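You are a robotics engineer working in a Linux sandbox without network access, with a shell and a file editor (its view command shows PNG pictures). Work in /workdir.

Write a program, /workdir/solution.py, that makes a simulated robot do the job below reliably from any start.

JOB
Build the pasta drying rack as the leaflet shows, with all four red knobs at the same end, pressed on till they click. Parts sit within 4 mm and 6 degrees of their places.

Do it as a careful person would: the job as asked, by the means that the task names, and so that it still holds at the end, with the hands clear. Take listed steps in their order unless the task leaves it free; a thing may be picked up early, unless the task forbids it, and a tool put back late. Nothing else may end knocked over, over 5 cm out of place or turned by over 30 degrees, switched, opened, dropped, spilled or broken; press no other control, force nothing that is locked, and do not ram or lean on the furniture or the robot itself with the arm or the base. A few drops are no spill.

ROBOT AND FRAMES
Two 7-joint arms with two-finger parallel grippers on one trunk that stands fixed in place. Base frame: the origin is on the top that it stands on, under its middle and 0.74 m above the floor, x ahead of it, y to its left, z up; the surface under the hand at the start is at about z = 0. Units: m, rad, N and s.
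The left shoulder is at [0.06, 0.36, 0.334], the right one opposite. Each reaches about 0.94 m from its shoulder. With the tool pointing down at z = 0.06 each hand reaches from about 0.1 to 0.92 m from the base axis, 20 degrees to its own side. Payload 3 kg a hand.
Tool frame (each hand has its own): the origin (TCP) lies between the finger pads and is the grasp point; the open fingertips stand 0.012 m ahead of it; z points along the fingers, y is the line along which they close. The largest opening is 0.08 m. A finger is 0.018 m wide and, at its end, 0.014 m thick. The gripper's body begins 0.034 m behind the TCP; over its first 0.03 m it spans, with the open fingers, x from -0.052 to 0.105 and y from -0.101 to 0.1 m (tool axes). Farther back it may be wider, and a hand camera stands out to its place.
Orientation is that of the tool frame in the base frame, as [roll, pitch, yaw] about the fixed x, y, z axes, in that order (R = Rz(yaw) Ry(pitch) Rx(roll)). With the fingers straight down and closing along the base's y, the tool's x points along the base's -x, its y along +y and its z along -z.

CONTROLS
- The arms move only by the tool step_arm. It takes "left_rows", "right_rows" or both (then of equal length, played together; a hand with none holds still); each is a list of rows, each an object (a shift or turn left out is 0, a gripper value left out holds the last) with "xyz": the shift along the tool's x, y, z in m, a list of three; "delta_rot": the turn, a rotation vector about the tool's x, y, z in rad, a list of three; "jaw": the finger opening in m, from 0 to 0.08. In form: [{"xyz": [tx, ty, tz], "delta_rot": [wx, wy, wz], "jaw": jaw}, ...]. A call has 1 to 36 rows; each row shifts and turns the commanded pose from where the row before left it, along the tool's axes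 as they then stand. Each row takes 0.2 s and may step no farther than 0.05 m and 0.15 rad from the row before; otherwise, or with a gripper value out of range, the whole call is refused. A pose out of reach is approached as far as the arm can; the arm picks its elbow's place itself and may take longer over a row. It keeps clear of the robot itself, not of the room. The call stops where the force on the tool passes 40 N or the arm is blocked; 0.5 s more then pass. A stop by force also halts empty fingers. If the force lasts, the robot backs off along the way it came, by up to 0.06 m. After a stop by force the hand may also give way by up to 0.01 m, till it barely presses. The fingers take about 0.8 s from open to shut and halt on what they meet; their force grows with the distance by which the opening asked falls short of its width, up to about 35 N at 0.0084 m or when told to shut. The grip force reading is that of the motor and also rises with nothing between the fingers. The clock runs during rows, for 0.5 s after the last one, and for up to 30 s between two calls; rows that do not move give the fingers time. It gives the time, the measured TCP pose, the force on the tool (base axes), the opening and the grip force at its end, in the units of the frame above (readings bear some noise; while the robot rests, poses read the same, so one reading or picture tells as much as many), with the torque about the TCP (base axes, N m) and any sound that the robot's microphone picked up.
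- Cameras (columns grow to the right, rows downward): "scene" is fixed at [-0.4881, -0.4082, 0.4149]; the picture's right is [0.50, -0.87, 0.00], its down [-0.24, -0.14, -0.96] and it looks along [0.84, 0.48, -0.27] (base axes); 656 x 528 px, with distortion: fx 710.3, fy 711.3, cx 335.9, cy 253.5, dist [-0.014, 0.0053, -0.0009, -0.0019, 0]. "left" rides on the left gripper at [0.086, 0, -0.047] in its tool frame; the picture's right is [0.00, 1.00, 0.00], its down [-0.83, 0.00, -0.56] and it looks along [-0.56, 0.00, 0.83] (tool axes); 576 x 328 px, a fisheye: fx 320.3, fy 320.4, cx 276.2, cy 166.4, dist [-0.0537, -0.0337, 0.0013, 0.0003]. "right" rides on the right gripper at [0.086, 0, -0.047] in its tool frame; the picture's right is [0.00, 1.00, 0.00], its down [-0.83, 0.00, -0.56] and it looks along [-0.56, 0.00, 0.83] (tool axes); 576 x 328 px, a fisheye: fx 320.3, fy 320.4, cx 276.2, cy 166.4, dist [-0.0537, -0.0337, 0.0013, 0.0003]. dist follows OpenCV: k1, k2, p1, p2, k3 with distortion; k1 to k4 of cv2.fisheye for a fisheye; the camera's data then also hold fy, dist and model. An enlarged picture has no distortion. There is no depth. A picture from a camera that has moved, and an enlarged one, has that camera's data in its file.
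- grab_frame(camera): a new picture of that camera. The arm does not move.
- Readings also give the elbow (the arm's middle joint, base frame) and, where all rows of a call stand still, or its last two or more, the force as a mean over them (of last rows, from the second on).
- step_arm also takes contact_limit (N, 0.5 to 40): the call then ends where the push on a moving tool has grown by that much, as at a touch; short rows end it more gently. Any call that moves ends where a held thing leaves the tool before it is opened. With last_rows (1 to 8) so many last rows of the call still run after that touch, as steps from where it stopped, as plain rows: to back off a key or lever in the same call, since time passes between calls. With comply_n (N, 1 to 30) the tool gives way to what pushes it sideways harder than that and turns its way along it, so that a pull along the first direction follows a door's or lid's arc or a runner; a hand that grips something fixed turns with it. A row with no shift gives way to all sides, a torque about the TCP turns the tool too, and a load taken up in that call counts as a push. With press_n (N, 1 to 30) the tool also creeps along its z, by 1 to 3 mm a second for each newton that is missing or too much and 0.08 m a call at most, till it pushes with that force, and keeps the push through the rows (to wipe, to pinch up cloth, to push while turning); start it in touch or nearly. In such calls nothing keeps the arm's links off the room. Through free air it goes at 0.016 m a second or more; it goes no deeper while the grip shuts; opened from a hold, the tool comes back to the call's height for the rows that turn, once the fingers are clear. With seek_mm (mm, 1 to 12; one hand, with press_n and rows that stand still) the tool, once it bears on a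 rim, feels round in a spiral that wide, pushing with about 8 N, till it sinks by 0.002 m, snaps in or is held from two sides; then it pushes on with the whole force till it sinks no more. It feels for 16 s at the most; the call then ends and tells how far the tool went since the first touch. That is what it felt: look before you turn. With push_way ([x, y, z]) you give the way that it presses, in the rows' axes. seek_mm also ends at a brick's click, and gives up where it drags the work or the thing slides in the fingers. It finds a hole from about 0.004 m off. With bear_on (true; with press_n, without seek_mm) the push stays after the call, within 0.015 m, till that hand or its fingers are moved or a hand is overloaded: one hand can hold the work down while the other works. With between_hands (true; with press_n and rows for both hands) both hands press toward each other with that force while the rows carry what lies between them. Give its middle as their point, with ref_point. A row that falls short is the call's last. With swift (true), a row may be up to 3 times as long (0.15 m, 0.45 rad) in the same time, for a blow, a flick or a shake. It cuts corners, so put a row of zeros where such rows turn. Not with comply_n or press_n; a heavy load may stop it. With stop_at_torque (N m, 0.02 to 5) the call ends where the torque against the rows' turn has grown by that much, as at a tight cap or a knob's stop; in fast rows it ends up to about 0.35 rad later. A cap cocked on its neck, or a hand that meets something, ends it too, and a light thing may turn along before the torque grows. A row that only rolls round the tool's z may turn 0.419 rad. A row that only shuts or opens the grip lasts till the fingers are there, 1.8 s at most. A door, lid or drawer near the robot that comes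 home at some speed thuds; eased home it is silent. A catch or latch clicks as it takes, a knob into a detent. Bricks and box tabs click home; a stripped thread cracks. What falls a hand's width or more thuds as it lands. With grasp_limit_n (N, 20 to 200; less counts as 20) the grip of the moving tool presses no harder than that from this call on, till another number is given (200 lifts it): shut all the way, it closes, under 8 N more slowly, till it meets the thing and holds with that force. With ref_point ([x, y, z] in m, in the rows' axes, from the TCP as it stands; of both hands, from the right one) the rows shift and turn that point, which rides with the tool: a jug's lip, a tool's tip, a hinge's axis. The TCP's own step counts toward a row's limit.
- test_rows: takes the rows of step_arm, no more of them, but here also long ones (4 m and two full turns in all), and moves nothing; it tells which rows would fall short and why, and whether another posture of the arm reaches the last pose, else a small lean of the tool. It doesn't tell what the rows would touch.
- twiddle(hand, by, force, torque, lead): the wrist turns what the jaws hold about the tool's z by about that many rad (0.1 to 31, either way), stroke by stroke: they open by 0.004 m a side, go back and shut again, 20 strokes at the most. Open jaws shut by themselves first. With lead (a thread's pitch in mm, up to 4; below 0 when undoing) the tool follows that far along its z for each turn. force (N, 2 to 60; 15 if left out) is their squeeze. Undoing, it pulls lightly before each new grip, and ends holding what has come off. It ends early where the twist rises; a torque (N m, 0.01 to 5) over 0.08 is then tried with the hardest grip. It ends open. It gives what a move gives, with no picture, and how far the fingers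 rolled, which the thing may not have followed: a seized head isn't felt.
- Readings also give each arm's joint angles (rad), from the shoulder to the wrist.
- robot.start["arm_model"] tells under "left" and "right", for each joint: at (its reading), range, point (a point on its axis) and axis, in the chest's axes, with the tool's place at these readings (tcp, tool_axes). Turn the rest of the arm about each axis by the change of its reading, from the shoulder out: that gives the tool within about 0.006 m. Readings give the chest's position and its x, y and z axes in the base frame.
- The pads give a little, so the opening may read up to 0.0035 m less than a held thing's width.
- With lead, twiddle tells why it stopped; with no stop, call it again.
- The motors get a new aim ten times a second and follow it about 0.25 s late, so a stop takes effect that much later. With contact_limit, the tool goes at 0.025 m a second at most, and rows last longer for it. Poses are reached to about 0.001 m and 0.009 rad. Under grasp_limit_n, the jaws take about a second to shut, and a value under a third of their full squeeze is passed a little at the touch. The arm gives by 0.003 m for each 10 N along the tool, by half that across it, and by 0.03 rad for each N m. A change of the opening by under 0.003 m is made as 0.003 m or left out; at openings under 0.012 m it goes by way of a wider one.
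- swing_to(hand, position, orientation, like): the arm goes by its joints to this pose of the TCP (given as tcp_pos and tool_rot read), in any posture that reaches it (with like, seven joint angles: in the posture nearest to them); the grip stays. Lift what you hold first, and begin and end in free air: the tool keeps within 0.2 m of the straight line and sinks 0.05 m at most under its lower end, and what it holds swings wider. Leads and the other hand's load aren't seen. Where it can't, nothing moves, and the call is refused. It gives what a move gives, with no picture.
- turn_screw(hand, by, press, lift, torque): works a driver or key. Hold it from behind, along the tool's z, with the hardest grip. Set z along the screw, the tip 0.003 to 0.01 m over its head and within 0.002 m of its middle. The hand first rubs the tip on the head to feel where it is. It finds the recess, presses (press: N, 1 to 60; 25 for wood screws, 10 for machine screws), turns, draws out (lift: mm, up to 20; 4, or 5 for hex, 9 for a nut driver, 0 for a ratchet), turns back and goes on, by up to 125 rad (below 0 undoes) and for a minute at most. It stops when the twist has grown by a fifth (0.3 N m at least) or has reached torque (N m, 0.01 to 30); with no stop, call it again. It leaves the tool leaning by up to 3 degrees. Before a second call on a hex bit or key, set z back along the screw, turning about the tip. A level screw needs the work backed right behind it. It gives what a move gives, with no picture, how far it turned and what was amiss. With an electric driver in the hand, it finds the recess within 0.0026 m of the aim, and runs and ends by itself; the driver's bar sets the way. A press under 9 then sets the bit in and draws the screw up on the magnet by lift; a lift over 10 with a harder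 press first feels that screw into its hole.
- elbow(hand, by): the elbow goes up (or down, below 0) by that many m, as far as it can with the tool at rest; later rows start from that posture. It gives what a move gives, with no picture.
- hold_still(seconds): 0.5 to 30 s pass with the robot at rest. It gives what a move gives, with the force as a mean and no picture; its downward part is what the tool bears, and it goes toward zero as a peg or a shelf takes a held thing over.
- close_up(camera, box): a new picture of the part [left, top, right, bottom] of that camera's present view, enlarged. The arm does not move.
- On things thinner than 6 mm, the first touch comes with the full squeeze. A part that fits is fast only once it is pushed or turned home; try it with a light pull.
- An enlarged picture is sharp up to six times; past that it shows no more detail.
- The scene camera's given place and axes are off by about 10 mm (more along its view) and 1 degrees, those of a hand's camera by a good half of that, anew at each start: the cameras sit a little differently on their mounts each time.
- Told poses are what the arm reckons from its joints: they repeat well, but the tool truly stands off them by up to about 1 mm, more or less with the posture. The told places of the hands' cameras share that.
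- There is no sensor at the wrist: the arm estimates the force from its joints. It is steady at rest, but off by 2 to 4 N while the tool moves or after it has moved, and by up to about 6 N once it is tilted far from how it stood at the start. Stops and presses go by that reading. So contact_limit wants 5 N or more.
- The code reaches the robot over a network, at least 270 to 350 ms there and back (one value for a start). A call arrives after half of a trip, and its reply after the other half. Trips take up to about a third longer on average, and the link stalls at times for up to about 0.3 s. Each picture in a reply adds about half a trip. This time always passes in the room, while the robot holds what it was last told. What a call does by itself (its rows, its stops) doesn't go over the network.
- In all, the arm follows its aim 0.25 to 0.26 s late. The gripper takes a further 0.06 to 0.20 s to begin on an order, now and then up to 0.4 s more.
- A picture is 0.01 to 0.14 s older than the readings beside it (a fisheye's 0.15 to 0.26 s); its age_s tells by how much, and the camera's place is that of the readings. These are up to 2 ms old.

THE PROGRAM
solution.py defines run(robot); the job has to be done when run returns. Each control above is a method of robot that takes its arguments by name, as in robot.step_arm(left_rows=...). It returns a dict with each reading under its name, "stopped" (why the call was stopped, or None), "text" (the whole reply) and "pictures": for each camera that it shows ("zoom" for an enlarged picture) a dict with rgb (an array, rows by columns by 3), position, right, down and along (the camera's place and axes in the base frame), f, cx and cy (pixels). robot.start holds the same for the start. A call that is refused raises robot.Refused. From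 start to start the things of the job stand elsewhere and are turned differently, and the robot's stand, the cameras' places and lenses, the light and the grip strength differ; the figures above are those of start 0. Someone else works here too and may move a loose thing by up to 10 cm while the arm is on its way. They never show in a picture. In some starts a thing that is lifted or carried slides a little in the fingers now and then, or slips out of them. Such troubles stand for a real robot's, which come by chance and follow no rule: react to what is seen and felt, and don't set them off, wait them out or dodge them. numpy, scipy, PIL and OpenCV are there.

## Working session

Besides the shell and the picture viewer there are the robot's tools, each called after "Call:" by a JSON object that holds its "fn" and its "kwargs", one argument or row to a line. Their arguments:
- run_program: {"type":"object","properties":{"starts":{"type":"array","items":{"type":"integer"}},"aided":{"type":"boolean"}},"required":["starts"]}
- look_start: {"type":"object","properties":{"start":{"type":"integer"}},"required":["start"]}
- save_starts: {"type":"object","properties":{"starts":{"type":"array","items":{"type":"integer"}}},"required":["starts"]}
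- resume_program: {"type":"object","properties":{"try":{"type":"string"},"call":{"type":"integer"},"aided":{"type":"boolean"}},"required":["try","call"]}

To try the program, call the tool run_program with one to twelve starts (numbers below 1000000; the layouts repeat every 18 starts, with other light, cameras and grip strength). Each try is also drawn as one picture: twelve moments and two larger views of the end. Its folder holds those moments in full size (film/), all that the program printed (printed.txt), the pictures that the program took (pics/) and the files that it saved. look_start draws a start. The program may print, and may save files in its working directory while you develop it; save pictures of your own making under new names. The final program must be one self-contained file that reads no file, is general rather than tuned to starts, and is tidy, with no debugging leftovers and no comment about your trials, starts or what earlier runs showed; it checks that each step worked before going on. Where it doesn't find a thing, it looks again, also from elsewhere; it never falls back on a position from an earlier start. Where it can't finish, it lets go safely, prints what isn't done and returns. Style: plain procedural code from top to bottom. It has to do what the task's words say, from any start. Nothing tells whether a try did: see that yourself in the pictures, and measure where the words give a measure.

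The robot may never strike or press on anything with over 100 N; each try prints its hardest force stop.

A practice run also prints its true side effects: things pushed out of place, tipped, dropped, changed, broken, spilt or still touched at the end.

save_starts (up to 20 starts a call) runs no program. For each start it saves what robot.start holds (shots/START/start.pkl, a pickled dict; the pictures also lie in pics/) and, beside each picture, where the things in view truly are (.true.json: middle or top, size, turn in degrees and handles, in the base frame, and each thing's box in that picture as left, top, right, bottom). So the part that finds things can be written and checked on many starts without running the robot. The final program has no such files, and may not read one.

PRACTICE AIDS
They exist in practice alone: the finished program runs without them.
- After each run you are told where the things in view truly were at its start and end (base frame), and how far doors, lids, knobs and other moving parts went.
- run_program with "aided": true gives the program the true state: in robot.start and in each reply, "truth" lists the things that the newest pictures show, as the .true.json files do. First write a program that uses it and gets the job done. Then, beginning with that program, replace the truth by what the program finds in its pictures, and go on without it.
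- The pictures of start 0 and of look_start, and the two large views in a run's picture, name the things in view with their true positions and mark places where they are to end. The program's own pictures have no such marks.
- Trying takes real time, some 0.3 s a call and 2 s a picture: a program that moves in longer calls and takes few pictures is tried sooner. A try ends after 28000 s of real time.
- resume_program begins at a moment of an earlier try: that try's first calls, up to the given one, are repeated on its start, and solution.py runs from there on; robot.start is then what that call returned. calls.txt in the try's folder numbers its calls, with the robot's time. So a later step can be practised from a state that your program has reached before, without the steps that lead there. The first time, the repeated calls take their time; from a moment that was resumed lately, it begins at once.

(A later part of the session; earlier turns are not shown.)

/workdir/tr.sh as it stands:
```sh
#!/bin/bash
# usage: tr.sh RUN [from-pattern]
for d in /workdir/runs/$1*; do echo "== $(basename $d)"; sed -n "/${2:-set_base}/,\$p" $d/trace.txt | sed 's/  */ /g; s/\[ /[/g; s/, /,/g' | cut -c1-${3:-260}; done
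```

```bash
cd /workdir && cat tmp/t3.py tmp/t4.py dev/off.py dev/show.py dev/ed.py; ls runs | tail -12; ls runs/024_start38 runs/024_start38/film
```

```text
import sys; sys.path.insert(0,'dev')
from off import *
L=pics(sys.argv[1]); fake(5)
for p in L:
    if p.by[-1]!='stereo' or 'enter_hole' not in p.by or L[p.n-1].by[-1]!='stereo': continue
    F={f[0]:f for f in p.fits}
    rod=F['rod'][1]; up=F['upright'][1]
    r=inv(up)@rod; tip=apply(r,TIP); y=min(HOLES,key=lambda y:abs(y-tip[1]))
    tr=[t for t in p.truth if 'drying' in t['name'] and t['centre'][2]>.1]
    g=F['rod'][3]; mid=apply(g,(.095,0,0))
    t=min(tr,key=lambda t:norm(np.array(t['centre'])-mid))
    lt=p.hands[0][1]
    print(p.n,'tip',(tip-(0,y,0))*1e3,'dir',r[1:3,0]*1e3,'guess mid',mid*1e3,'true',np.array(t['centre'])*1e3,t.get('size'),'tool',lt[:3,3]*1e3,'%.1f'%np.degrees(np.arcsin(lt[2,0])))
print(t)
import sys; sys.path.insert(0,'dev')
from off import *
L=pics('023_start41')
for n in (55,56,57,59,61,62,64,65,72,74,75,77,78,80,81,83,84,91,93,94):
    p=L[n]; lt=p.hands[0][1]
    t=min((t for t in p.truth if 'drying' in t['name'] and t['centre'][2]>.1),key=lambda t:abs(t['centre'][0]-lt[0,3]))
    us=sorted((t for t in p.truth if 'rack upright' in t['name']),key=lambda t:-t['centre'][1])
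    f=lambda t:'%s%s t%s y%s'%(np.rint(np.array(t['centre'])*1e3).astype(int).tolist(),np.rint(np.array(t.get('foot_top_z',[]))*1e3).astype(int).tolist(),t.get('tilt'),t['yaw'])
    print(n,'tool %s %.1f w%.1f'%(np.round(lt[:3,3]*1e3,1).tolist(),np.degrees(np.arcsin(lt[2,0])),2e3*p.hands[0][0][5][0][1]),f(t),*map(f,us))
# offline helpers: load src + logs
import pickle, sys, os, glob
import numpy as np, cv2
G={}
def load(parts=None):
    fs=sorted(glob.glob('/workdir/src/*.py'))
    src=''.join(open(f).read() for f in fs)
    exec(compile(src,'solution','exec'),G)
    return G
load(); globals().update(G)
np.set_printoptions(precision=3,suppress=True,linewidth=200)
def pics(run):
    L=pickle.load(open('/workdir/runs/%s/log.pkl'%run,'rb'))
    out=[]
    for d in L:
        d=dict(d); d['rgb']=cv2.imdecode(d['rgb'],1).astype(np.float32); out.append(SimpleNamespace(**d))
    return out
def bgr(p): return np.ascontiguousarray(p.rgb.astype(np.uint8)[...,::-1])
def sheet(ims,cols,out='/workdir/tmp/m.png',labels=None):
    h=max(i.shape[0] for i in ims); w=max(i.shape[1] for i in ims); T=[]
    for n,i in enumerate(ims):
        if i.ndim==2: i=np.dstack([i]*3)
        t=np.zeros((h,w,3),np.uint8); t[:i.shape[0],:i.shape[1]]=i
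        if labels: cv2.putText(t,str(labels[n]),(4,14),0,0.5,(0,255,255),1)
        T.append(t)
    while len(T)%cols: T.append(np.zeros_like(T[0]))
    cv2.imwrite(out,np.vstack([np.hstack(T[i:i+cols]) for i in range(0,len(T),cols)]))
SH={v.name:v for v in G.values() if isinstance(v,SimpleNamespace) and hasattr(v,'edges')}
def draw(p,fits,size=576,crop=None,edges=None):
    """fits: list of (shape, pose in camera frame)"""
    im=bgr(p); o=np.zeros(2); n=len(im)
    if crop:
        px=np.vstack([project(p,apply(s,sh.skin)) for sh,s in fits]); lo,hi=px.min(0),px.max(0)
        n=int(min(len(im),(hi-lo).max()*crop)); o=np.clip((lo+hi)/2-n/2,0,len(im)-n).astype(int)
        im=im[o[1]:o[1]+n,o[0]:o[0]+n]
    k=size/n; im=cv2.resize(im,(size,size),interpolation=cv2.INTER_CUBIC if k>1 else cv2.INTER_AREA)
    for sh,seen in fits:
        it=note(sh,p.pose@seen); e=sh.edges[in_sight(p.pose,apply(it.pose,sh.edges[:,:3]),p.hands)]; forget(it)
        s=scan(p,e,seen,0.001)
        if s is None: continue
        ok=((s.strength>0)&(abs(s.offsets)<s.near[:,None])).any(1)
        for q,g in zip(s.pixels,ok):
            q=(q-o+.5)*k-.5
            cv2.circle(im,(int(round(q[0])),int(round(q[1]))),1,(0,255,0) if g else (255,0,255),-1)
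    return im
def fake(start=2):
    st=pickle.load(open('/workdir/shots/%d/start.pkl'%start,'rb'))
    begin(SimpleNamespace(start=st))
def put(hand,pose,jaw=None):
    q=posture(hand,pose); assert q is not None
    S.read[hand+'_joint angles']=q; S.read[hand+'_tcp_pos']=pose[:3,3]; S.read[hand+'_tool_rot']=Rotation.from_matrix(pose[:3,:3]).as_euler('xyz'); S.aim[hand]=pose
    if jaw is not None: S.read[hand+'_gripper_width']=jaw
    return q
def T(p,r): return frame(np.array(p)*1e-3,Rotation.from_euler('xyz',r,degrees=True).as_matrix())
def state(run,n):
    class Un(pickle.Unpickler):
        def persistent_load(self,n): return G[n.upper()]
    fake(int(run.split('start')[1])%18); vars(S).update(Un(open('/workdir/runs/%s/state%d.pkl'%(run,n),'rb')).load())
    for h in HANDS: put(h,S.aim[h])
def why(hand,pose,jaw,load=None,apart=()):
    q=posture(hand,pose) if pose.ndim==2 else pose
    if q is None: return 'no posture'
    import inspect
    out={}
    def prof(fr,ev,arg):
        if ev=='return' and fr.f_code.co_name=='clearance':
            for k,v in fr.f_locals.items():
                if k.startswith('to_') and v.min()<.02: out[k]=(round(float(v.min())*1e3,1),[int(i) for i in np.unravel_index(v.argmin(),v.shape)],v.shape)
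    sys.setprofile(prof); clearance(hand,q,surroundings(hand,apart),jaw,load); sys.setprofile(None)
    return out
# usage: show.py run cols size pic [pic...]   (c suffix crops to the fitted things, r = raw)
import sys; sys.path.insert(0,'/workdir/dev')
from off import *
cols,size=int(sys.argv[1]),int(sys.argv[2]); ims=[]; lab=[]
for a in sys.argv[3:]:
    if '_' in a: run=a; L=pics(run); continue
    p=L[int(a.rstrip('cr'))]
    last={}
    for f in p.fits: last[f[0]]=f
    F=[(SH[f[0]],f[1]) for f in last.values() if f[0] in SH]
    S.things=[]
    for n,pose,fit_ in p.things:
        if not any(sh.name==n and norm((p.pose@s-pose)[:3,3])<.02 for sh,s in F): note(SH[n],pose)
    ims.append(draw(p,[] if 'r' in a else F,size,1.3 if 'c' in a and F else None))
    lab.append('%s/%d %s %s'%(run.split('start')[1],p.n,p.by[-3],' '.join('%.2f'%f[2] for f in last.values())))
sheet(ims,cols,labels=lab)
import re,glob
def _file(a):
    fs=[f for f in sorted(glob.glob('/workdir/src/*.py')) if a in open(f).read()]
    assert len(fs)==1,(a,fs); return fs[0]
def sub(a,b):
    f=_file(a); s=open(f).read(); assert s.count(a)==1,(a,s.count(a)); open(f,'w').write(s.replace(a,b))
def fn(new,name=None):
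    name=name or re.search(r'def (\w+)\(',new).group(1)
    f=_file('\ndef %s('%name); s=open(f).read(); i=s.index('\ndef %s('%name)+1
    m=re.search(r'\n\n\n+(?=\S)|\n*\Z',s[i:]); new=new.strip('\n')
    open(f,'w').write(s[:i]+new+s[i+m.start():] if new else s[:i]+s[i+m.end():])
018_start28
019_start23
019_start26
020_start26
021_start26
022_start26
023_start37
023_start38
023_start41
024_start37
024_start38
024_start41
runs/024_start38:
calls.txt
film
film.png
log.pkl
pics
printed.txt
solution.py
state0.pkl
state114.pkl
state136.pkl
state195.pkl
state242.pkl
state32.pkl
state60.pkl
state86.pkl
trace.txt

runs/024_start38/film:
00_0s.png
01_23s.png
02_71s.png
03_98s.png
04_125s.png
05_162s.png
06_192s.png
07_241s.png
08_304s.png
09_383s.png
10_453s.png
11_551s.png
```

```bash
cd /workdir && ./tr.sh 024_start41 fit_rod 200 | grep -v 'q 0.[0-3]' | head -75; python3 dev/show.py 3 500 024_start38 60 61 62 63 50 51
```

```text
== 024_start41
#134 265.2s > fit_rod [-0.066]
 inspect 40 b[370.2,194.8,32.0]0.98 u[-89.9,-0.2,128.0]0.91 u[89.7,-0.3,128.0]0.94
#137 273.3s > examine [left,rodT[405.7,641.6,26.4][0.0,0.0,-96.1]]
 locate rod [41,42] T[404.6,641.7,26.5][0.0,-0.1,-96.1] d [0. 0. -0.3 0. -1.4 0. ] q 0.62
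 #141 278.9s examine -> rodT[404.6,641.7,26.5][0.0,-0.1,-96.1]
#141 278.9s > pick [left,rodT[404.6,641.7,26.5][0.0,-0.1,-96.1],[T[-12.8,0.0,7.4][-180.0,10.0,-180.0],0.0186,0.0276,T[0.0,0.0,0.0][30.0,0.0,0.0]]]
 locate rod [43] T[404.5,640.9,26.6][-0.0,-0.1,-95.9] d [0.8 -0. 0.1 -0. 0. 2.9] q 0.59
 #148 292.8s pick -> None
 locate upright [44,45] T[370.5,285.2,160.0][0.0,0.1,-90.1] d [-0.1 -0.2 -0.2 0.2 1.1 0.6] q 0.92
 locate rod [44,45] T[305.9,522.0,161.9][-0.1,0.6,-90.6] d [-0.2 0.2 0.5 -0. 5.4 -5.7] q 0.84
 steer True [0.8,-0.0,0.8] [0.7,0.5,1.2] [1.1 2.5 1.7]
 locate upright [46] T[370.4,282.2,160.0][-0.2,1.3,-90.2] d [-0. -0. -0. -0.8 1.2 0.5] q 0.94
 steer True [-0.1,0.1,1.0] [-0.1,-0.1,0.8] [-1.7 0.6 0.5]
 locate upright [47,48] T[369.3,105.4,159.6][-0.1,-0.1,-90.4] d [0.1 0.2 0.2 0.2 1.1 -0.1] q 0.95
 locate rod [47,48] T[304.4,342.2,162.3][0.0,1.5,-90.4] d [0.4 -0.2 -0.2 -0. 14.2 -1. ] q 0.80
 steer True [-0.3,-0.5,0.8] [-0.3,-0.1,1.7] [1. 1.2 0.3]
 locate upright [49] T[369.0,97.5,159.9][-0.0,3.2,-90.1] d [0. 0. 0. 1. 1.3 -0.3] q 0.86
 locate upright [50,51] T[369.2,105.6,159.9][-0.0,0.0,-90.3] d [-0.1 -0.2 -0.2 -0.5 -2.4 0.6] q 0.97
 locate rod [50,51] T[304.3,336.5,161.8][0.0,1.4,-90.7] d [-2.3 -0.5 -0. -0. 21.4 -6.1] q 0.72
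 steer True [0.3,0.3,-0.1] [0.3,1.3,-0.4] [0.4 0.8 0.8]
 locate upright [52] T[369.1,99.8,160.0][-0.0,2.4,-90.3] d [-0. -0.1 -0. -0.6 1.6 0.4] q 0.98
 steer True [0.6,0.1,-0.4] [0.6,0.1,-0.2] [-0.2 1.7 1. ]
 #193 366.9s fit_rod -> None
CHECKPOINT 193
#193 366.9s > fit_rod [-0.022]
 inspect 53 b[370.2,195.5,32.0]0.97 u[-90.3,-0.3,128.0]0.91 u[89.8,-0.4,128.0]0.90 r[-97.1,-65.9,128.2]0.90
#198 380.8s > examine [left,rodT[356.2,646.5,26.5][0.0,0.0,-96.0]]
 locate rod [54,55] T[355.9,646.7,26.5][-0.0,-0.2,-96.2] d [-0.1 -0. -0.2 0. -3. 0.3] q 0.74
 #202 386.5s examine -> rodT[355.9,646.7,26.5][-0.0,-0.2,-96.2]
#202 386.5s > pick [left,rodT[355.9,646.7,26.5][-0.0,-0.2,-96.2],[T[-11.8,0.0,2.0][-180.0,10.0,-180.0],0.0186,0.0276,T[0.0,0.0,0.0][10.0,0.0,0.0]]]
 locate rod [56] T[355.4,645.9,26.5][-0.0,-0.2,-96.0] d [0.9 -0.4 0.1 0. 0. 3.6] q 0.59
 #209 399.0s pick -> None
 locate upright [57,58] T[370.2,285.6,159.7][0.1,0.0,-90.3] d [0.1 -0.2 -0. -1.4 -0.4 0.9] q 0.92
 locate rod [57,58] T[348.9,523.5,162.4][0.2,0.4,-90.3] d [-0.3 0.3 0.5 -0. 3.4 -4.2] q 0.92
 steer True [0.0,0.4,0.6] [0.0,1.4,1.4] [-0.3 -0.4 1.2]
 locate upright [59] T[370.4,279.6,159.9][-0.1,2.5,-90.3] d [-0. -0. -0. -0.7 0.8 0.3] q 0.91
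 steer True [-0.2,-0.1,-0.0] [-0.2,-0.6,-0.9] [-0.9 -1. 0.4]
 locate upright [60,61] T[369.4,105.3,159.9][0.1,-0.0,-90.3] d [0.1 -0. -0. -0.3 -0.1 0.2] q 0.93
 locate rod [60,61] T[347.8,343.9,160.2][-0.1,0.7,-90.5] d [0.5 -0.6 -0. -0. 1.3 -1.9] q 0.83
 steer True [0.0,-0.0,0.4] [0.0,1.4,0.8] [-1.6 -0.4 0.2]
 locate upright [62] T[369.5,97.3,159.9][0.1,3.2,-90.2] d [-0. 0. 0. 1.3 1.6 -0.7] q 0.93
 locate upright [63,64] T[369.6,105.6,159.9][0.1,-0.0,-90.3] d [0.2 -0.2 0.2 -2.2 1.3 0.9] q 0.93
 locate rod [63,64] T[349.0,336.5,161.1][-0.1,1.6,-90.8] d [-0.6 0.2 0.1 -0. 23.8 -7.1] q 0.71
 steer True [-1.0,-0.0,-0.1] [-1.0,-0.1,-0.1] [-2. -0.4 -0.5]
 locate upright [65] T[369.5,99.4,160.0][-0.0,2.6,-90.3] d [-0. -0.1 0. -1. 1.4 0.5] q 0.94
 locate upright [66,67] T[369.5,105.4,159.8][0.1,0.0,-90.3] d [0. -0.1 -0.1 -0.9 -0.9 0.5] q 0.92
 locate rod [66,67] T[349.0,337.5,160.2][-0.1,0.5,-90.3] d [0.4 -0.1 -0.4 -0. 1.9 -0.7] q 0.90
 steer True [-0.6,0.3,0.1] [-0.6,0.8,0.3] [-1.2 1.3 0. ]
 locate upright [68] T[369.5,97.3,159.9][0.0,3.1,-90.2] d [-0. 0. -0. 1.4 2.2 -0.6] q 0.91
 locate upright [69,70] T[369.5,105.3,159.8][0.0,-0.0,-90.3] d [0.1 -0. -0.1 -0.6 -1.1 0.4] q 0.92
 locate rod [69,70] T[349.3,335.5,160.7][0.2,1.6,-90.4] d [-0.2 -0.1 -0.6 -0. 17.7 -3.1] q 0.89
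 steer True [0.2,-0.1,0.3] [0.2,-0.8,1.2] [-1.1 0.9 0.2]
 locate upright [71] T[369.5,97.3,159.9][-0.1,3.3,-90.2] d [-0. -0.1 0. -1.3 1.4 0.5] q 0.93
 locate upright [72,73] T[369.5,105.4,159.8][0.0,0.0,-90.2] d [0.1 -0. -0.1 -0.2 -1.1 0.1] q 0.92
 locate rod [72,73] T[348.8,336.3,161.3][-0.1,2.0,-90.6] d [0.1 0.1 0.1 -0. 27.2 -3.9] q 0.87
 steer True [-0.7,-0.0,-0.0] [-0.7,1.2,-0.3] [-0.5 -1. 0.7]
 locate upright [74] T[369.4,97.6,159.9][-0.0,2.9,-89.9] d [-0. 0. -0. 1. 1.7 -0.4] q 0.91
 locate upright [75,76] T[369.3,105.1,159.7][-0.0,0.0,-90.0] d [-0. -0.2 -0.2 -0.2 -2.1 0.3] q 0.93
 locate rod [75,76] T[348.8,339.1,161.1][-0.1,1.4,-90.7] d [-3.1 -0.1 -0.3 -0. 17.4 -2.3] q 0.71
 steer True [-0.6,0.2,0.3] [-0.6,0.6,-0.5] [-2. 0.6 -1.5]
 locate upright [77] T[369.3,95.5,159.7][-0.1,3.9,-89.8] d [-0. -0.1 -0. -0.8 1.1 0.6] q 0.95
#298 536.1s PRINT Setback: the rod does not find its hole. ['fit_rod','enter_hole']
#300 547.6s > find_rack []
 inspect 79 b[369.7,207.5,32.0]0.74 u[-82.3,-0.2,127.8]0.86 u[103.2,-0.2,127.4]0.90 r[-95.2,-66.2,128.2]0.64
 #305 560.6s find_rack -> None
#305 560.6s > fit_rod [-0.022]
 inspect 80 b[369.0,207.4,32.0]0.78 u[-82.2,-0.1,127.9]0.85 u[103.3,-0.1,127.5]0.94 r[-91.2,-66.1,128.2]0.69
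 locate upright [81,82] T[369.2,289.7,159.9][0.1,-2.2,-90.0] d [-0. -0.1 -0. -0.9 -0.9 0.6] q 0.92
 locate rod [81,82] T[346.8,523.3,162.3][-0.1,-3.7,-88.9] d [2.6 0.6 0.8 -0. -25.4 5.3] q 0.91
 steer True [0.3,-0.2,0.6] [0.3,0.3,0.0] [-0.2 0.1 1.6]
 locate upright [83] T[369.2,289.7,159.9][-0.1,-2.1,-89.9] d [0. 0.1 -0. 1.3 -1.9 -0.6] q 0.93
 locate upright [84,85] T[369.2,289.6,159.9][0.1,-2.3,-89.9] d [0. -0.1 -0.1 -0.5 -1.1 0.5] q 0.92
 locate rod [84,85] T[346.7,526.4,161.4][0.1,0.7,-89.8] d [0.2 -0.2 -0.2 -0. 0.6 0.4] q 0.93
 steer True [-0.4,-0.1,-0.1] [-0.4,0.5,-1.3] [0.5 0.6 1.1]
```

View /workdir/tmp/m.png

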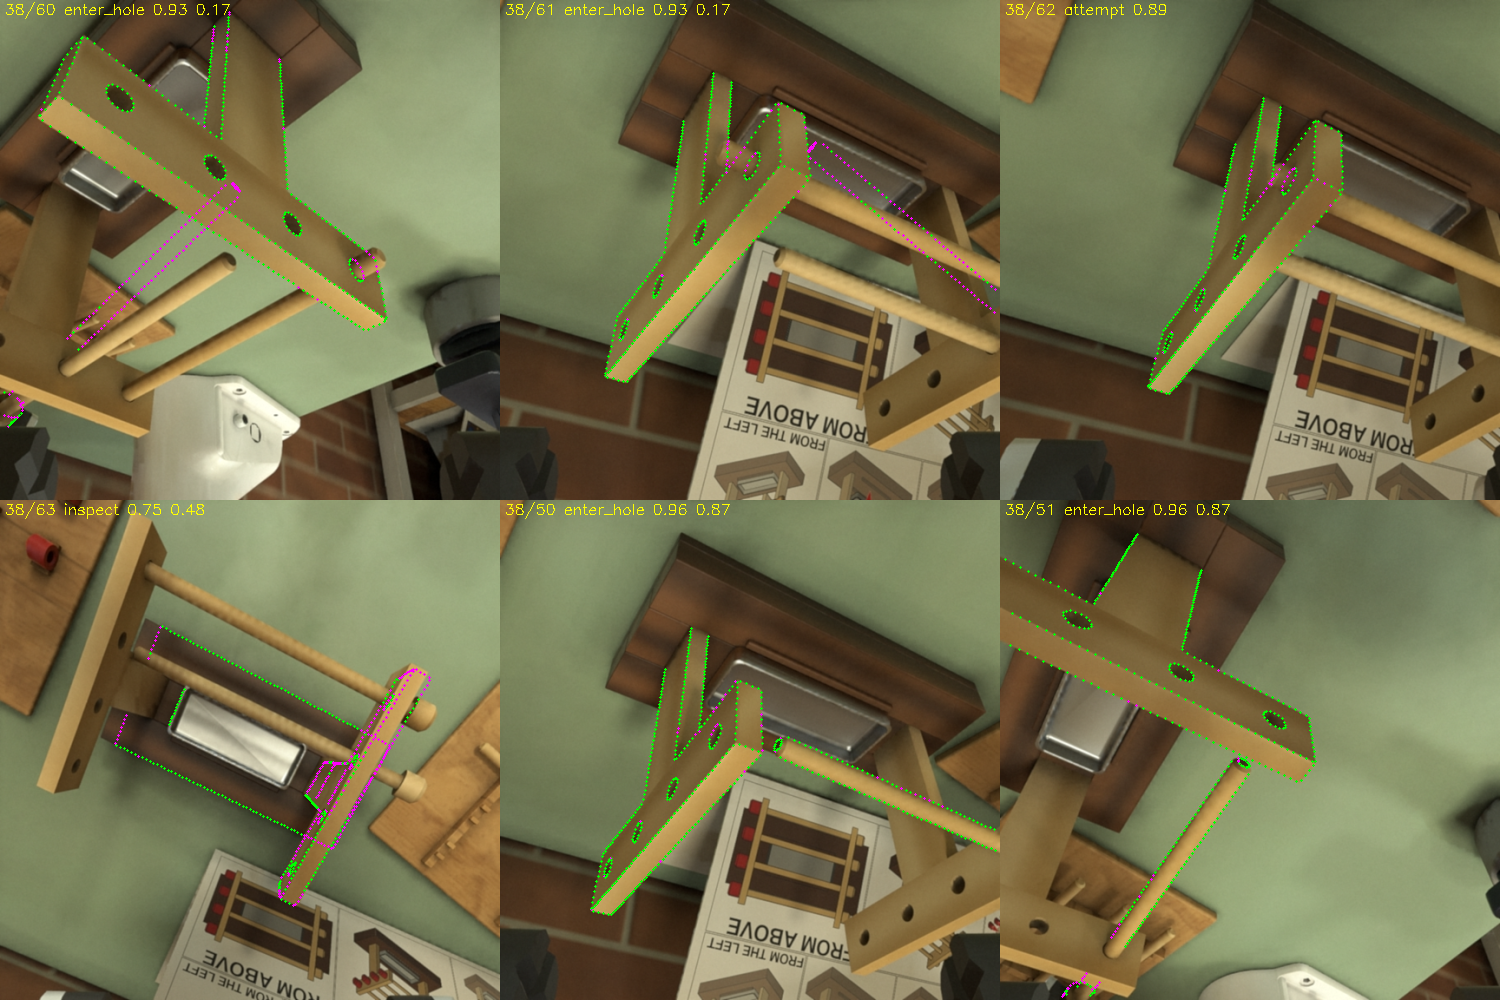

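```bash
cd /workdir && ./tr.sh 024_start37 fit_tray 230 | head -48; ./tr.sh 024_start41 fit_rod 200 | tail -22; python3 dev/show.py 3 500 024_start37 35 37 38 41 43 48
```

```text
== 024_start37
#111 233.2s > fit_tray []
#112 237.2s > examine [right,trayT[429.0,-44.0,0.4][-0.0,0.0,167.1]]
 locate tray [36,37] T[426.4,-42.9,8.2][0.0,-0.6,166.9] d [-1.2 0.2 4.4 0.8 -9.7 3.5] q 0.81
 #116 243.8s examine -> trayT[426.4,-42.9,8.2][0.0,-0.6,166.9]
#116 243.8s > pick [right,trayT[426.4,-42.9,8.2][0.0,-0.6,166.9],[T[-28.5,0.0,17.0][180.0,0.0,-0.0],0.05,0.068,T[0.0,0.0,0.0][0.0,0.0,0.0]]]
 locate tray [38] T[426.2,-42.8,8.4][0.0,-0.6,167.1] d [0.2 -0.1 0.1 0. 0.1 4. ] q 0.84
 #124 258.5s pick -> None
 inspect 39 b[370.9,149.8,32.0]0.97 u[-90.1,-0.2,128.0]0.89 u[90.0,-0.1,128.0]0.94
 locate tray [39] T[371.0,147.3,32.1][-0.0,0.2,-90.4] d [0.1 0. 0. 0.1 0.3 -0.4] q 1.00
#133 281.6s PRINT Setback: the tray is off its place. ['fit_tray']
#135 284.3s > find_rack []
 inspect 41 b[370.8,149.7,32.0]0.92 u[-90.1,0.0,128.0]0.86 u[90.2,0.1,128.0]0.94
 #139 290.5s find_rack -> None
#139 290.5s > fit_tray []
#139 290.5s > examine [right,trayT[371.0,147.3,32.1][-0.0,0.2,-90.4]]
 locate tray [42,43] T[370.4,147.3,31.2][-0.0,-0.4,89.5] d [0.2 -0. 0.3 -0.1 -7.8 0.1] q 0.90
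 #143 297.2s examine -> trayT[370.4,147.3,31.2][-0.0,-0.4,89.5]
#143 297.2s > pick [right,trayT[370.4,147.3,31.2][-0.0,-0.4,89.5],[T[26.5,0.0,17.0][180.0,0.0,180.0],0.05,0.068,T[0.0,0.0,0.0][0.0,0.0,180.0]]]
 locate tray [44] T[370.9,147.2,31.6][-0.0,-0.5,89.5] d [-0.1 -0.5 0.5 -0.1 -0.2 0.4] q 0.68
#150 308.2s PRINT Setback: the fingers missed the tray. ['fit_tray','fetch','pick','close_on']
#153 313.3s > find_rack []
 inspect 46 b[371.1,149.9,32.0]0.97 u[-90.1,-0.2,128.0]0.89 u[89.6,0.4,128.0]0.86
 #158 322.1s find_rack -> None
#158 322.1s > fit_tray []
#158 322.1s > examine [right,trayT[370.9,147.2,31.6][-0.0,-0.5,89.5]]
 locate tray [47,48] T[370.6,147.6,30.9][0.0,-0.4,89.4] d [0.2 -0. 0.2 0.1 -7. -0.1] q 0.90
 #162 328.2s examine -> trayT[370.6,147.6,30.9][0.0,-0.4,89.4]
#162 328.2s > pick [right,trayT[370.6,147.6,30.9][0.0,-0.4,89.4],[T[26.5,0.0,17.0][180.0,0.0,180.0],0.05,0.068,T[0.0,0.0,0.0][0.0,0.0,180.0]]]
 locate tray [49] T[371.3,147.8,31.2][0.0,-0.4,89.3] d [0.2 -0.7 0.3 -0.1 -0.2 -3.1] q 0.54
#166 334.6s PRINT Setback: the tray has been moved. ['fit_tray','fetch','pick','close_on']
#168 337.1s > find_rack []
 inspect 51 b[371.3,149.7,32.0]0.98 u[-90.1,-0.3,128.0]0.90 u[94.9,-0.1,128.0]0.94
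 #173 346.4s find_rack -> None
#173 346.4s > fit_tray []
#173 346.4s > examine [right,trayT[370.6,147.6,30.9][0.0,-0.4,89.4]]
 locate tray [52,53] T[370.7,147.7,30.9][0.0,-0.4,89.5] d [0.2 0.1 0.2 0.3 -6.8 0.2] q 0.92
 #177 352.4s examine -> trayT[370.7,147.7,30.9][0.0,-0.4,89.5]
#177 352.4s > pick [right,trayT[370.7,147.7,30.9][0.0,-0.4,89.5],[T[26.5,0.0,17.0][180.0,0.0,180.0],0.05,0.068,T[0.0,0.0,0.0][0.0,0.0,180.0]]]
 locate tray [54] T[371.3,147.8,31.2][0.0,-0.4,89.4] d [0.1 -0.7 0.3 -0.1 -0.2 -1.4] q 0.47
#181 357.5s PRINT Setback: the tray has been moved. ['fit_tray','fetch','pick','close_on']
#183 360.1s > find_rack []
 inspect 56 b[371.6,149.8,32.0]0.98 u[-90.2,-0.2,128.0]0.90 u[94.8,-0.1,127.9]0.97
 #188 368.6s find_rack -> None
#188 368.6s > fit_tray []
#188 368.6s > examine [right,trayT[370.7,147.7,30.9][0.0,-0.4,89.5]]
 locate tray [57,58] T[370.9,147.6,30.8][-0.0,-0.4,89.5] d [0.2 0.1 0.2 -0.1 -6.4 0.4] q 0.89
 #192 374.9s examine -> trayT[370.9,147.6,30.8][-0.0,-0.4,89.5]
 #392 692.6s travel [right,T[432.1,185.9,503.3][180.0,-20.0,160.7]] -> False
 #392 692.6s travel [right,False] -> False
 #392 692.6s travel [right,T[358.3,144.7,496.7][-180.0,-10.5,-99.3]] -> False
 #392 692.6s travel [right,False] -> False
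 #392 692.6s travel [right,T[296.3,164.8,573.9][-180.0,-10.5,-149.3]] -> False
 #392 692.6s travel [right,False] -> False
 #392 692.6s travel [right,T[354.9,124.3,573.9][-180.0,-10.5,-99.3]] -> False
#392 692.6s PRINT Setback: the right hand found no place to look from. ['find_rack','look_down','look']
#394 695.7s > find_rack []
 #394 695.7s travel [right,False] -> False
 #394 695.7s travel [right,T[432.1,185.9,503.3][180.0,-20.0,160.7]] -> False
 #394 695.7s travel [right,False] -> False
 #394 695.7s travel [right,T[358.3,144.7,496.7][-180.0,-10.5,-99.3]] -> False
 #394 695.7s travel [right,False] -> False
 #394 695.7s travel [right,T[296.3,164.8,573.9][-180.0,-10.5,-149.3]] -> False
 #394 695.7s travel [right,False] -> False
 #394 695.7s travel [right,T[354.9,124.3,573.9][-180.0,-10.5,-99.3]] -> False
#394 695.7s PRINT Setback: the right hand found no place to look from. ['find_rack','look_down','look']
#396 698.7s PRINT Giving up,as 8 tries have failed. Not done: rod 2,rod 3,rod 4,knob 1,knob 2,knob 3,knob 4,truing up. ['attempt','attempt']
 #396 698.7s travel [right,False] -> False
#396 698.7s PRINT The hands are not at rest: the right hand does not get to its rest. ['clear_hands']
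real 847 cpu 115 pics 99
```

View /workdir/tmp/m.png

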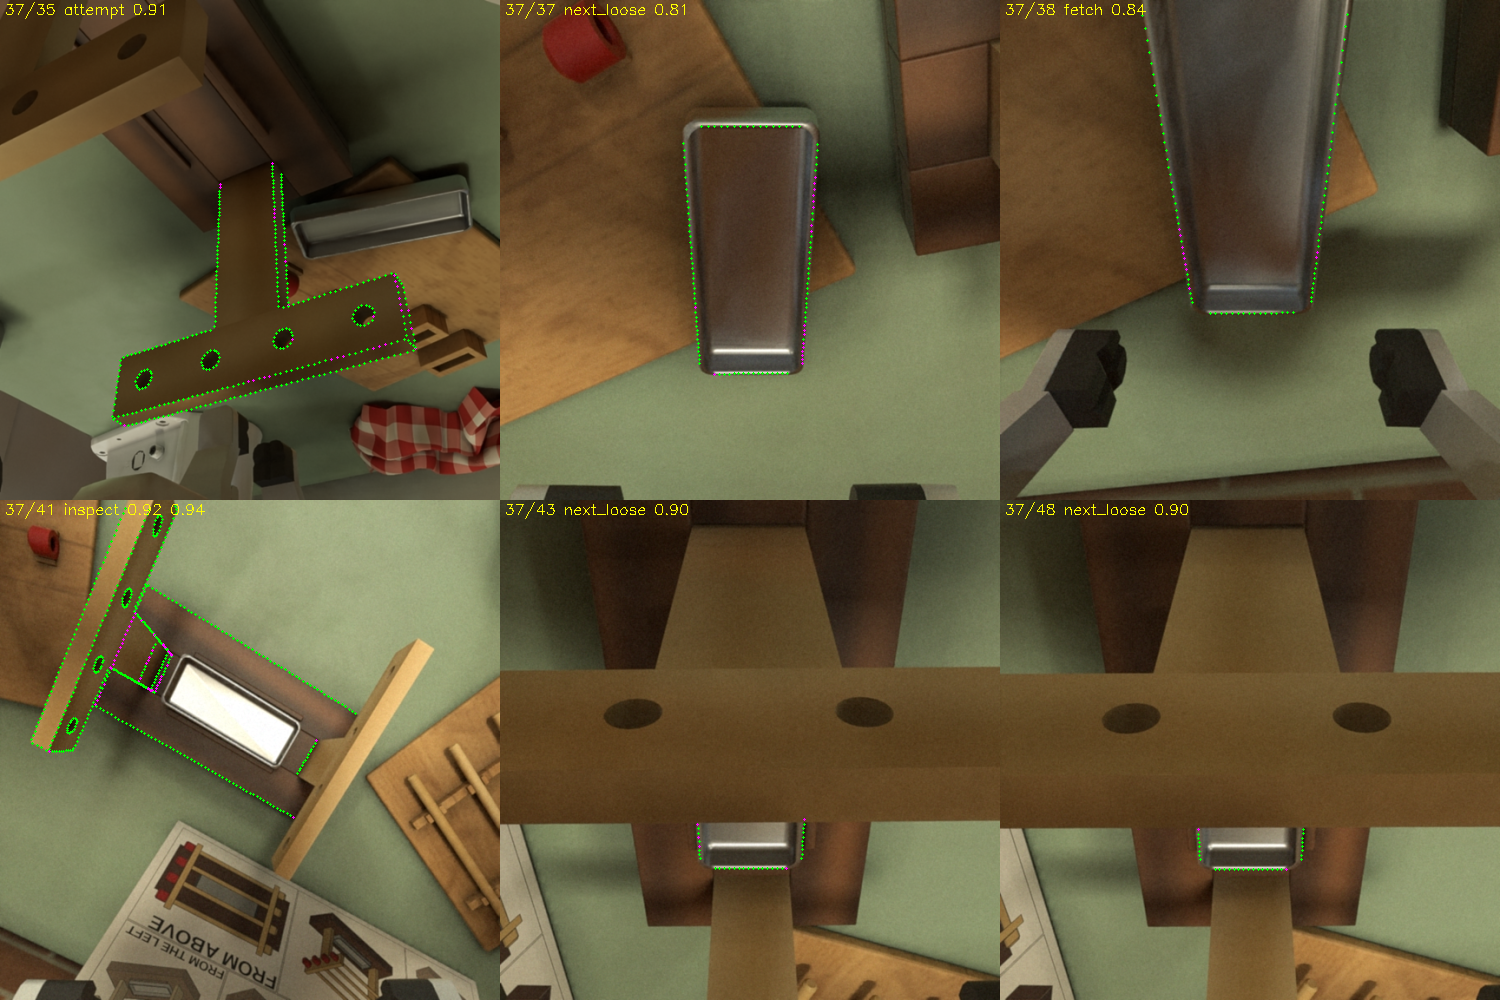

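```bash
cd /workdir && ./tr.sh 024_start41 fit_rod 200 | grep -v 'locate' | awk '/#305/{f=1} f' | head -42; tail -8 runs/024_start41/calls.txt | cut -c1-200; cat runs/024_start41/printed.txt | tail -32 | cut -c1-220
```

```text
 #305 560.6s find_rack -> None
#305 560.6s > fit_rod [-0.022]
 inspect 80 b[369.0,207.4,32.0]0.78 u[-82.2,-0.1,127.9]0.85 u[103.3,-0.1,127.5]0.94 r[-91.2,-66.1,128.2]0.69
 steer True [0.3,-0.2,0.6] [0.3,0.3,0.0] [-0.2 0.1 1.6]
 steer True [-0.4,-0.1,-0.1] [-0.4,0.5,-1.3] [0.5 0.6 1.1]
 steer True [0.0,0.6,0.3] [0.0,0.7,-0.7] [1.1 0.8 1.6]
 steer True [-0.6,0.6,0.1] [-0.6,1.1,0.5] [-0.5 0.3 1.3]
 steer True [-0.3,-0.1,0.1] [-0.3,0.4,1.3] [-0.1 -0.8 0.8]
 steer True [0.7,-0.5,0.5] [0.7,-0.7,-0.2] [-0.1 0.9 1.8]
#380 670.5s PRINT Setback: the rod does not find its hole. ['fit_rod','enter_hole']
#382 674.6s > find_rack []
 #384 680.0s travel [right,False] -> False
 #384 680.0s travel [right,T[432.1,185.9,503.3][180.0,-20.0,160.7]] -> False
 #384 680.0s travel [right,False] -> False
 #384 680.0s travel [right,T[358.3,144.7,496.7][-180.0,-10.5,-99.3]] -> False
 #384 680.0s travel [right,False] -> False
 #384 680.0s travel [right,T[296.3,164.8,573.9][-180.0,-10.5,-149.3]] -> False
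 #384 680.0s travel [right,False] -> False
 #384 680.0s travel [right,T[354.9,124.3,573.9][-180.0,-10.5,-99.3]] -> False
#384 680.0s PRINT Setback: the right hand found no place to look from. ['find_rack','look_down','look']
#386 683.2s > find_rack []
 #386 683.2s travel [right,False] -> False
 #386 683.2s travel [right,T[432.1,185.9,503.3][180.0,-20.0,160.7]] -> False
 #386 683.2s travel [right,False] -> False
 #386 683.2s travel [right,T[358.3,144.7,496.7][-180.0,-10.5,-99.3]] -> False
 #386 683.2s travel [right,False] -> False
 #386 683.2s travel [right,T[296.3,164.8,573.9][-180.0,-10.5,-149.3]] -> False
 #386 683.2s travel [right,False] -> False
 #386 683.2s travel [right,T[354.9,124.3,573.9][-180.0,-10.5,-99.3]] -> False
#386 683.2s PRINT Setback: the right hand found no place to look from. ['find_rack','look_down','look']
#388 686.3s > find_rack []
 #388 686.3s travel [right,False] -> False
 #388 686.3s travel [right,T[432.1,185.9,503.3][180.0,-20.0,160.7]] -> False
 #388 686.3s travel [right,False] -> False
 #388 686.3s travel [right,T[358.3,144.7,496.7][-180.0,-10.5,-99.3]] -> False
 #388 686.3s travel [right,False] -> False
 #388 686.3s travel [right,T[296.3,164.8,573.9][-180.0,-10.5,-149.3]] -> False
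 #388 686.3s travel [right,False] -> False
 #388 686.3s travel [right,T[354.9,124.3,573.9][-180.0,-10.5,-99.3]] -> False
#388 686.3s PRINT Setback: the right hand found no place to look from. ['find_rack','look_down','look']
#390 689.4s > find_rack []
 #390 689.4s travel [right,False] -> False
389 688.4 s step_arm
390 689.4 s step_arm
391 691.6 s step_arm
392 692.6 s step_arm
393 694.7 s step_arm
394 695.7 s step_arm
395 697.7 s step_arm
396 698.7 s step_arm
Setback: the rod does not find its hole.
Setback: the rod does not find its hole.
Setback: the right hand found no place to look from.
Setback: the right hand found no place to look from.
Setback: the right hand found no place to look from.
Setback: the right hand found no place to look from.
Setback: the right hand found no place to look from.
Setback: the right hand found no place to look from.
Giving up, as 8 tries have failed. Not done: rod 2, rod 3, rod 4, knob 1, knob 2, knob 3, knob 4, truing up.
The hands are not at rest: the right hand does not get to its rest.
```

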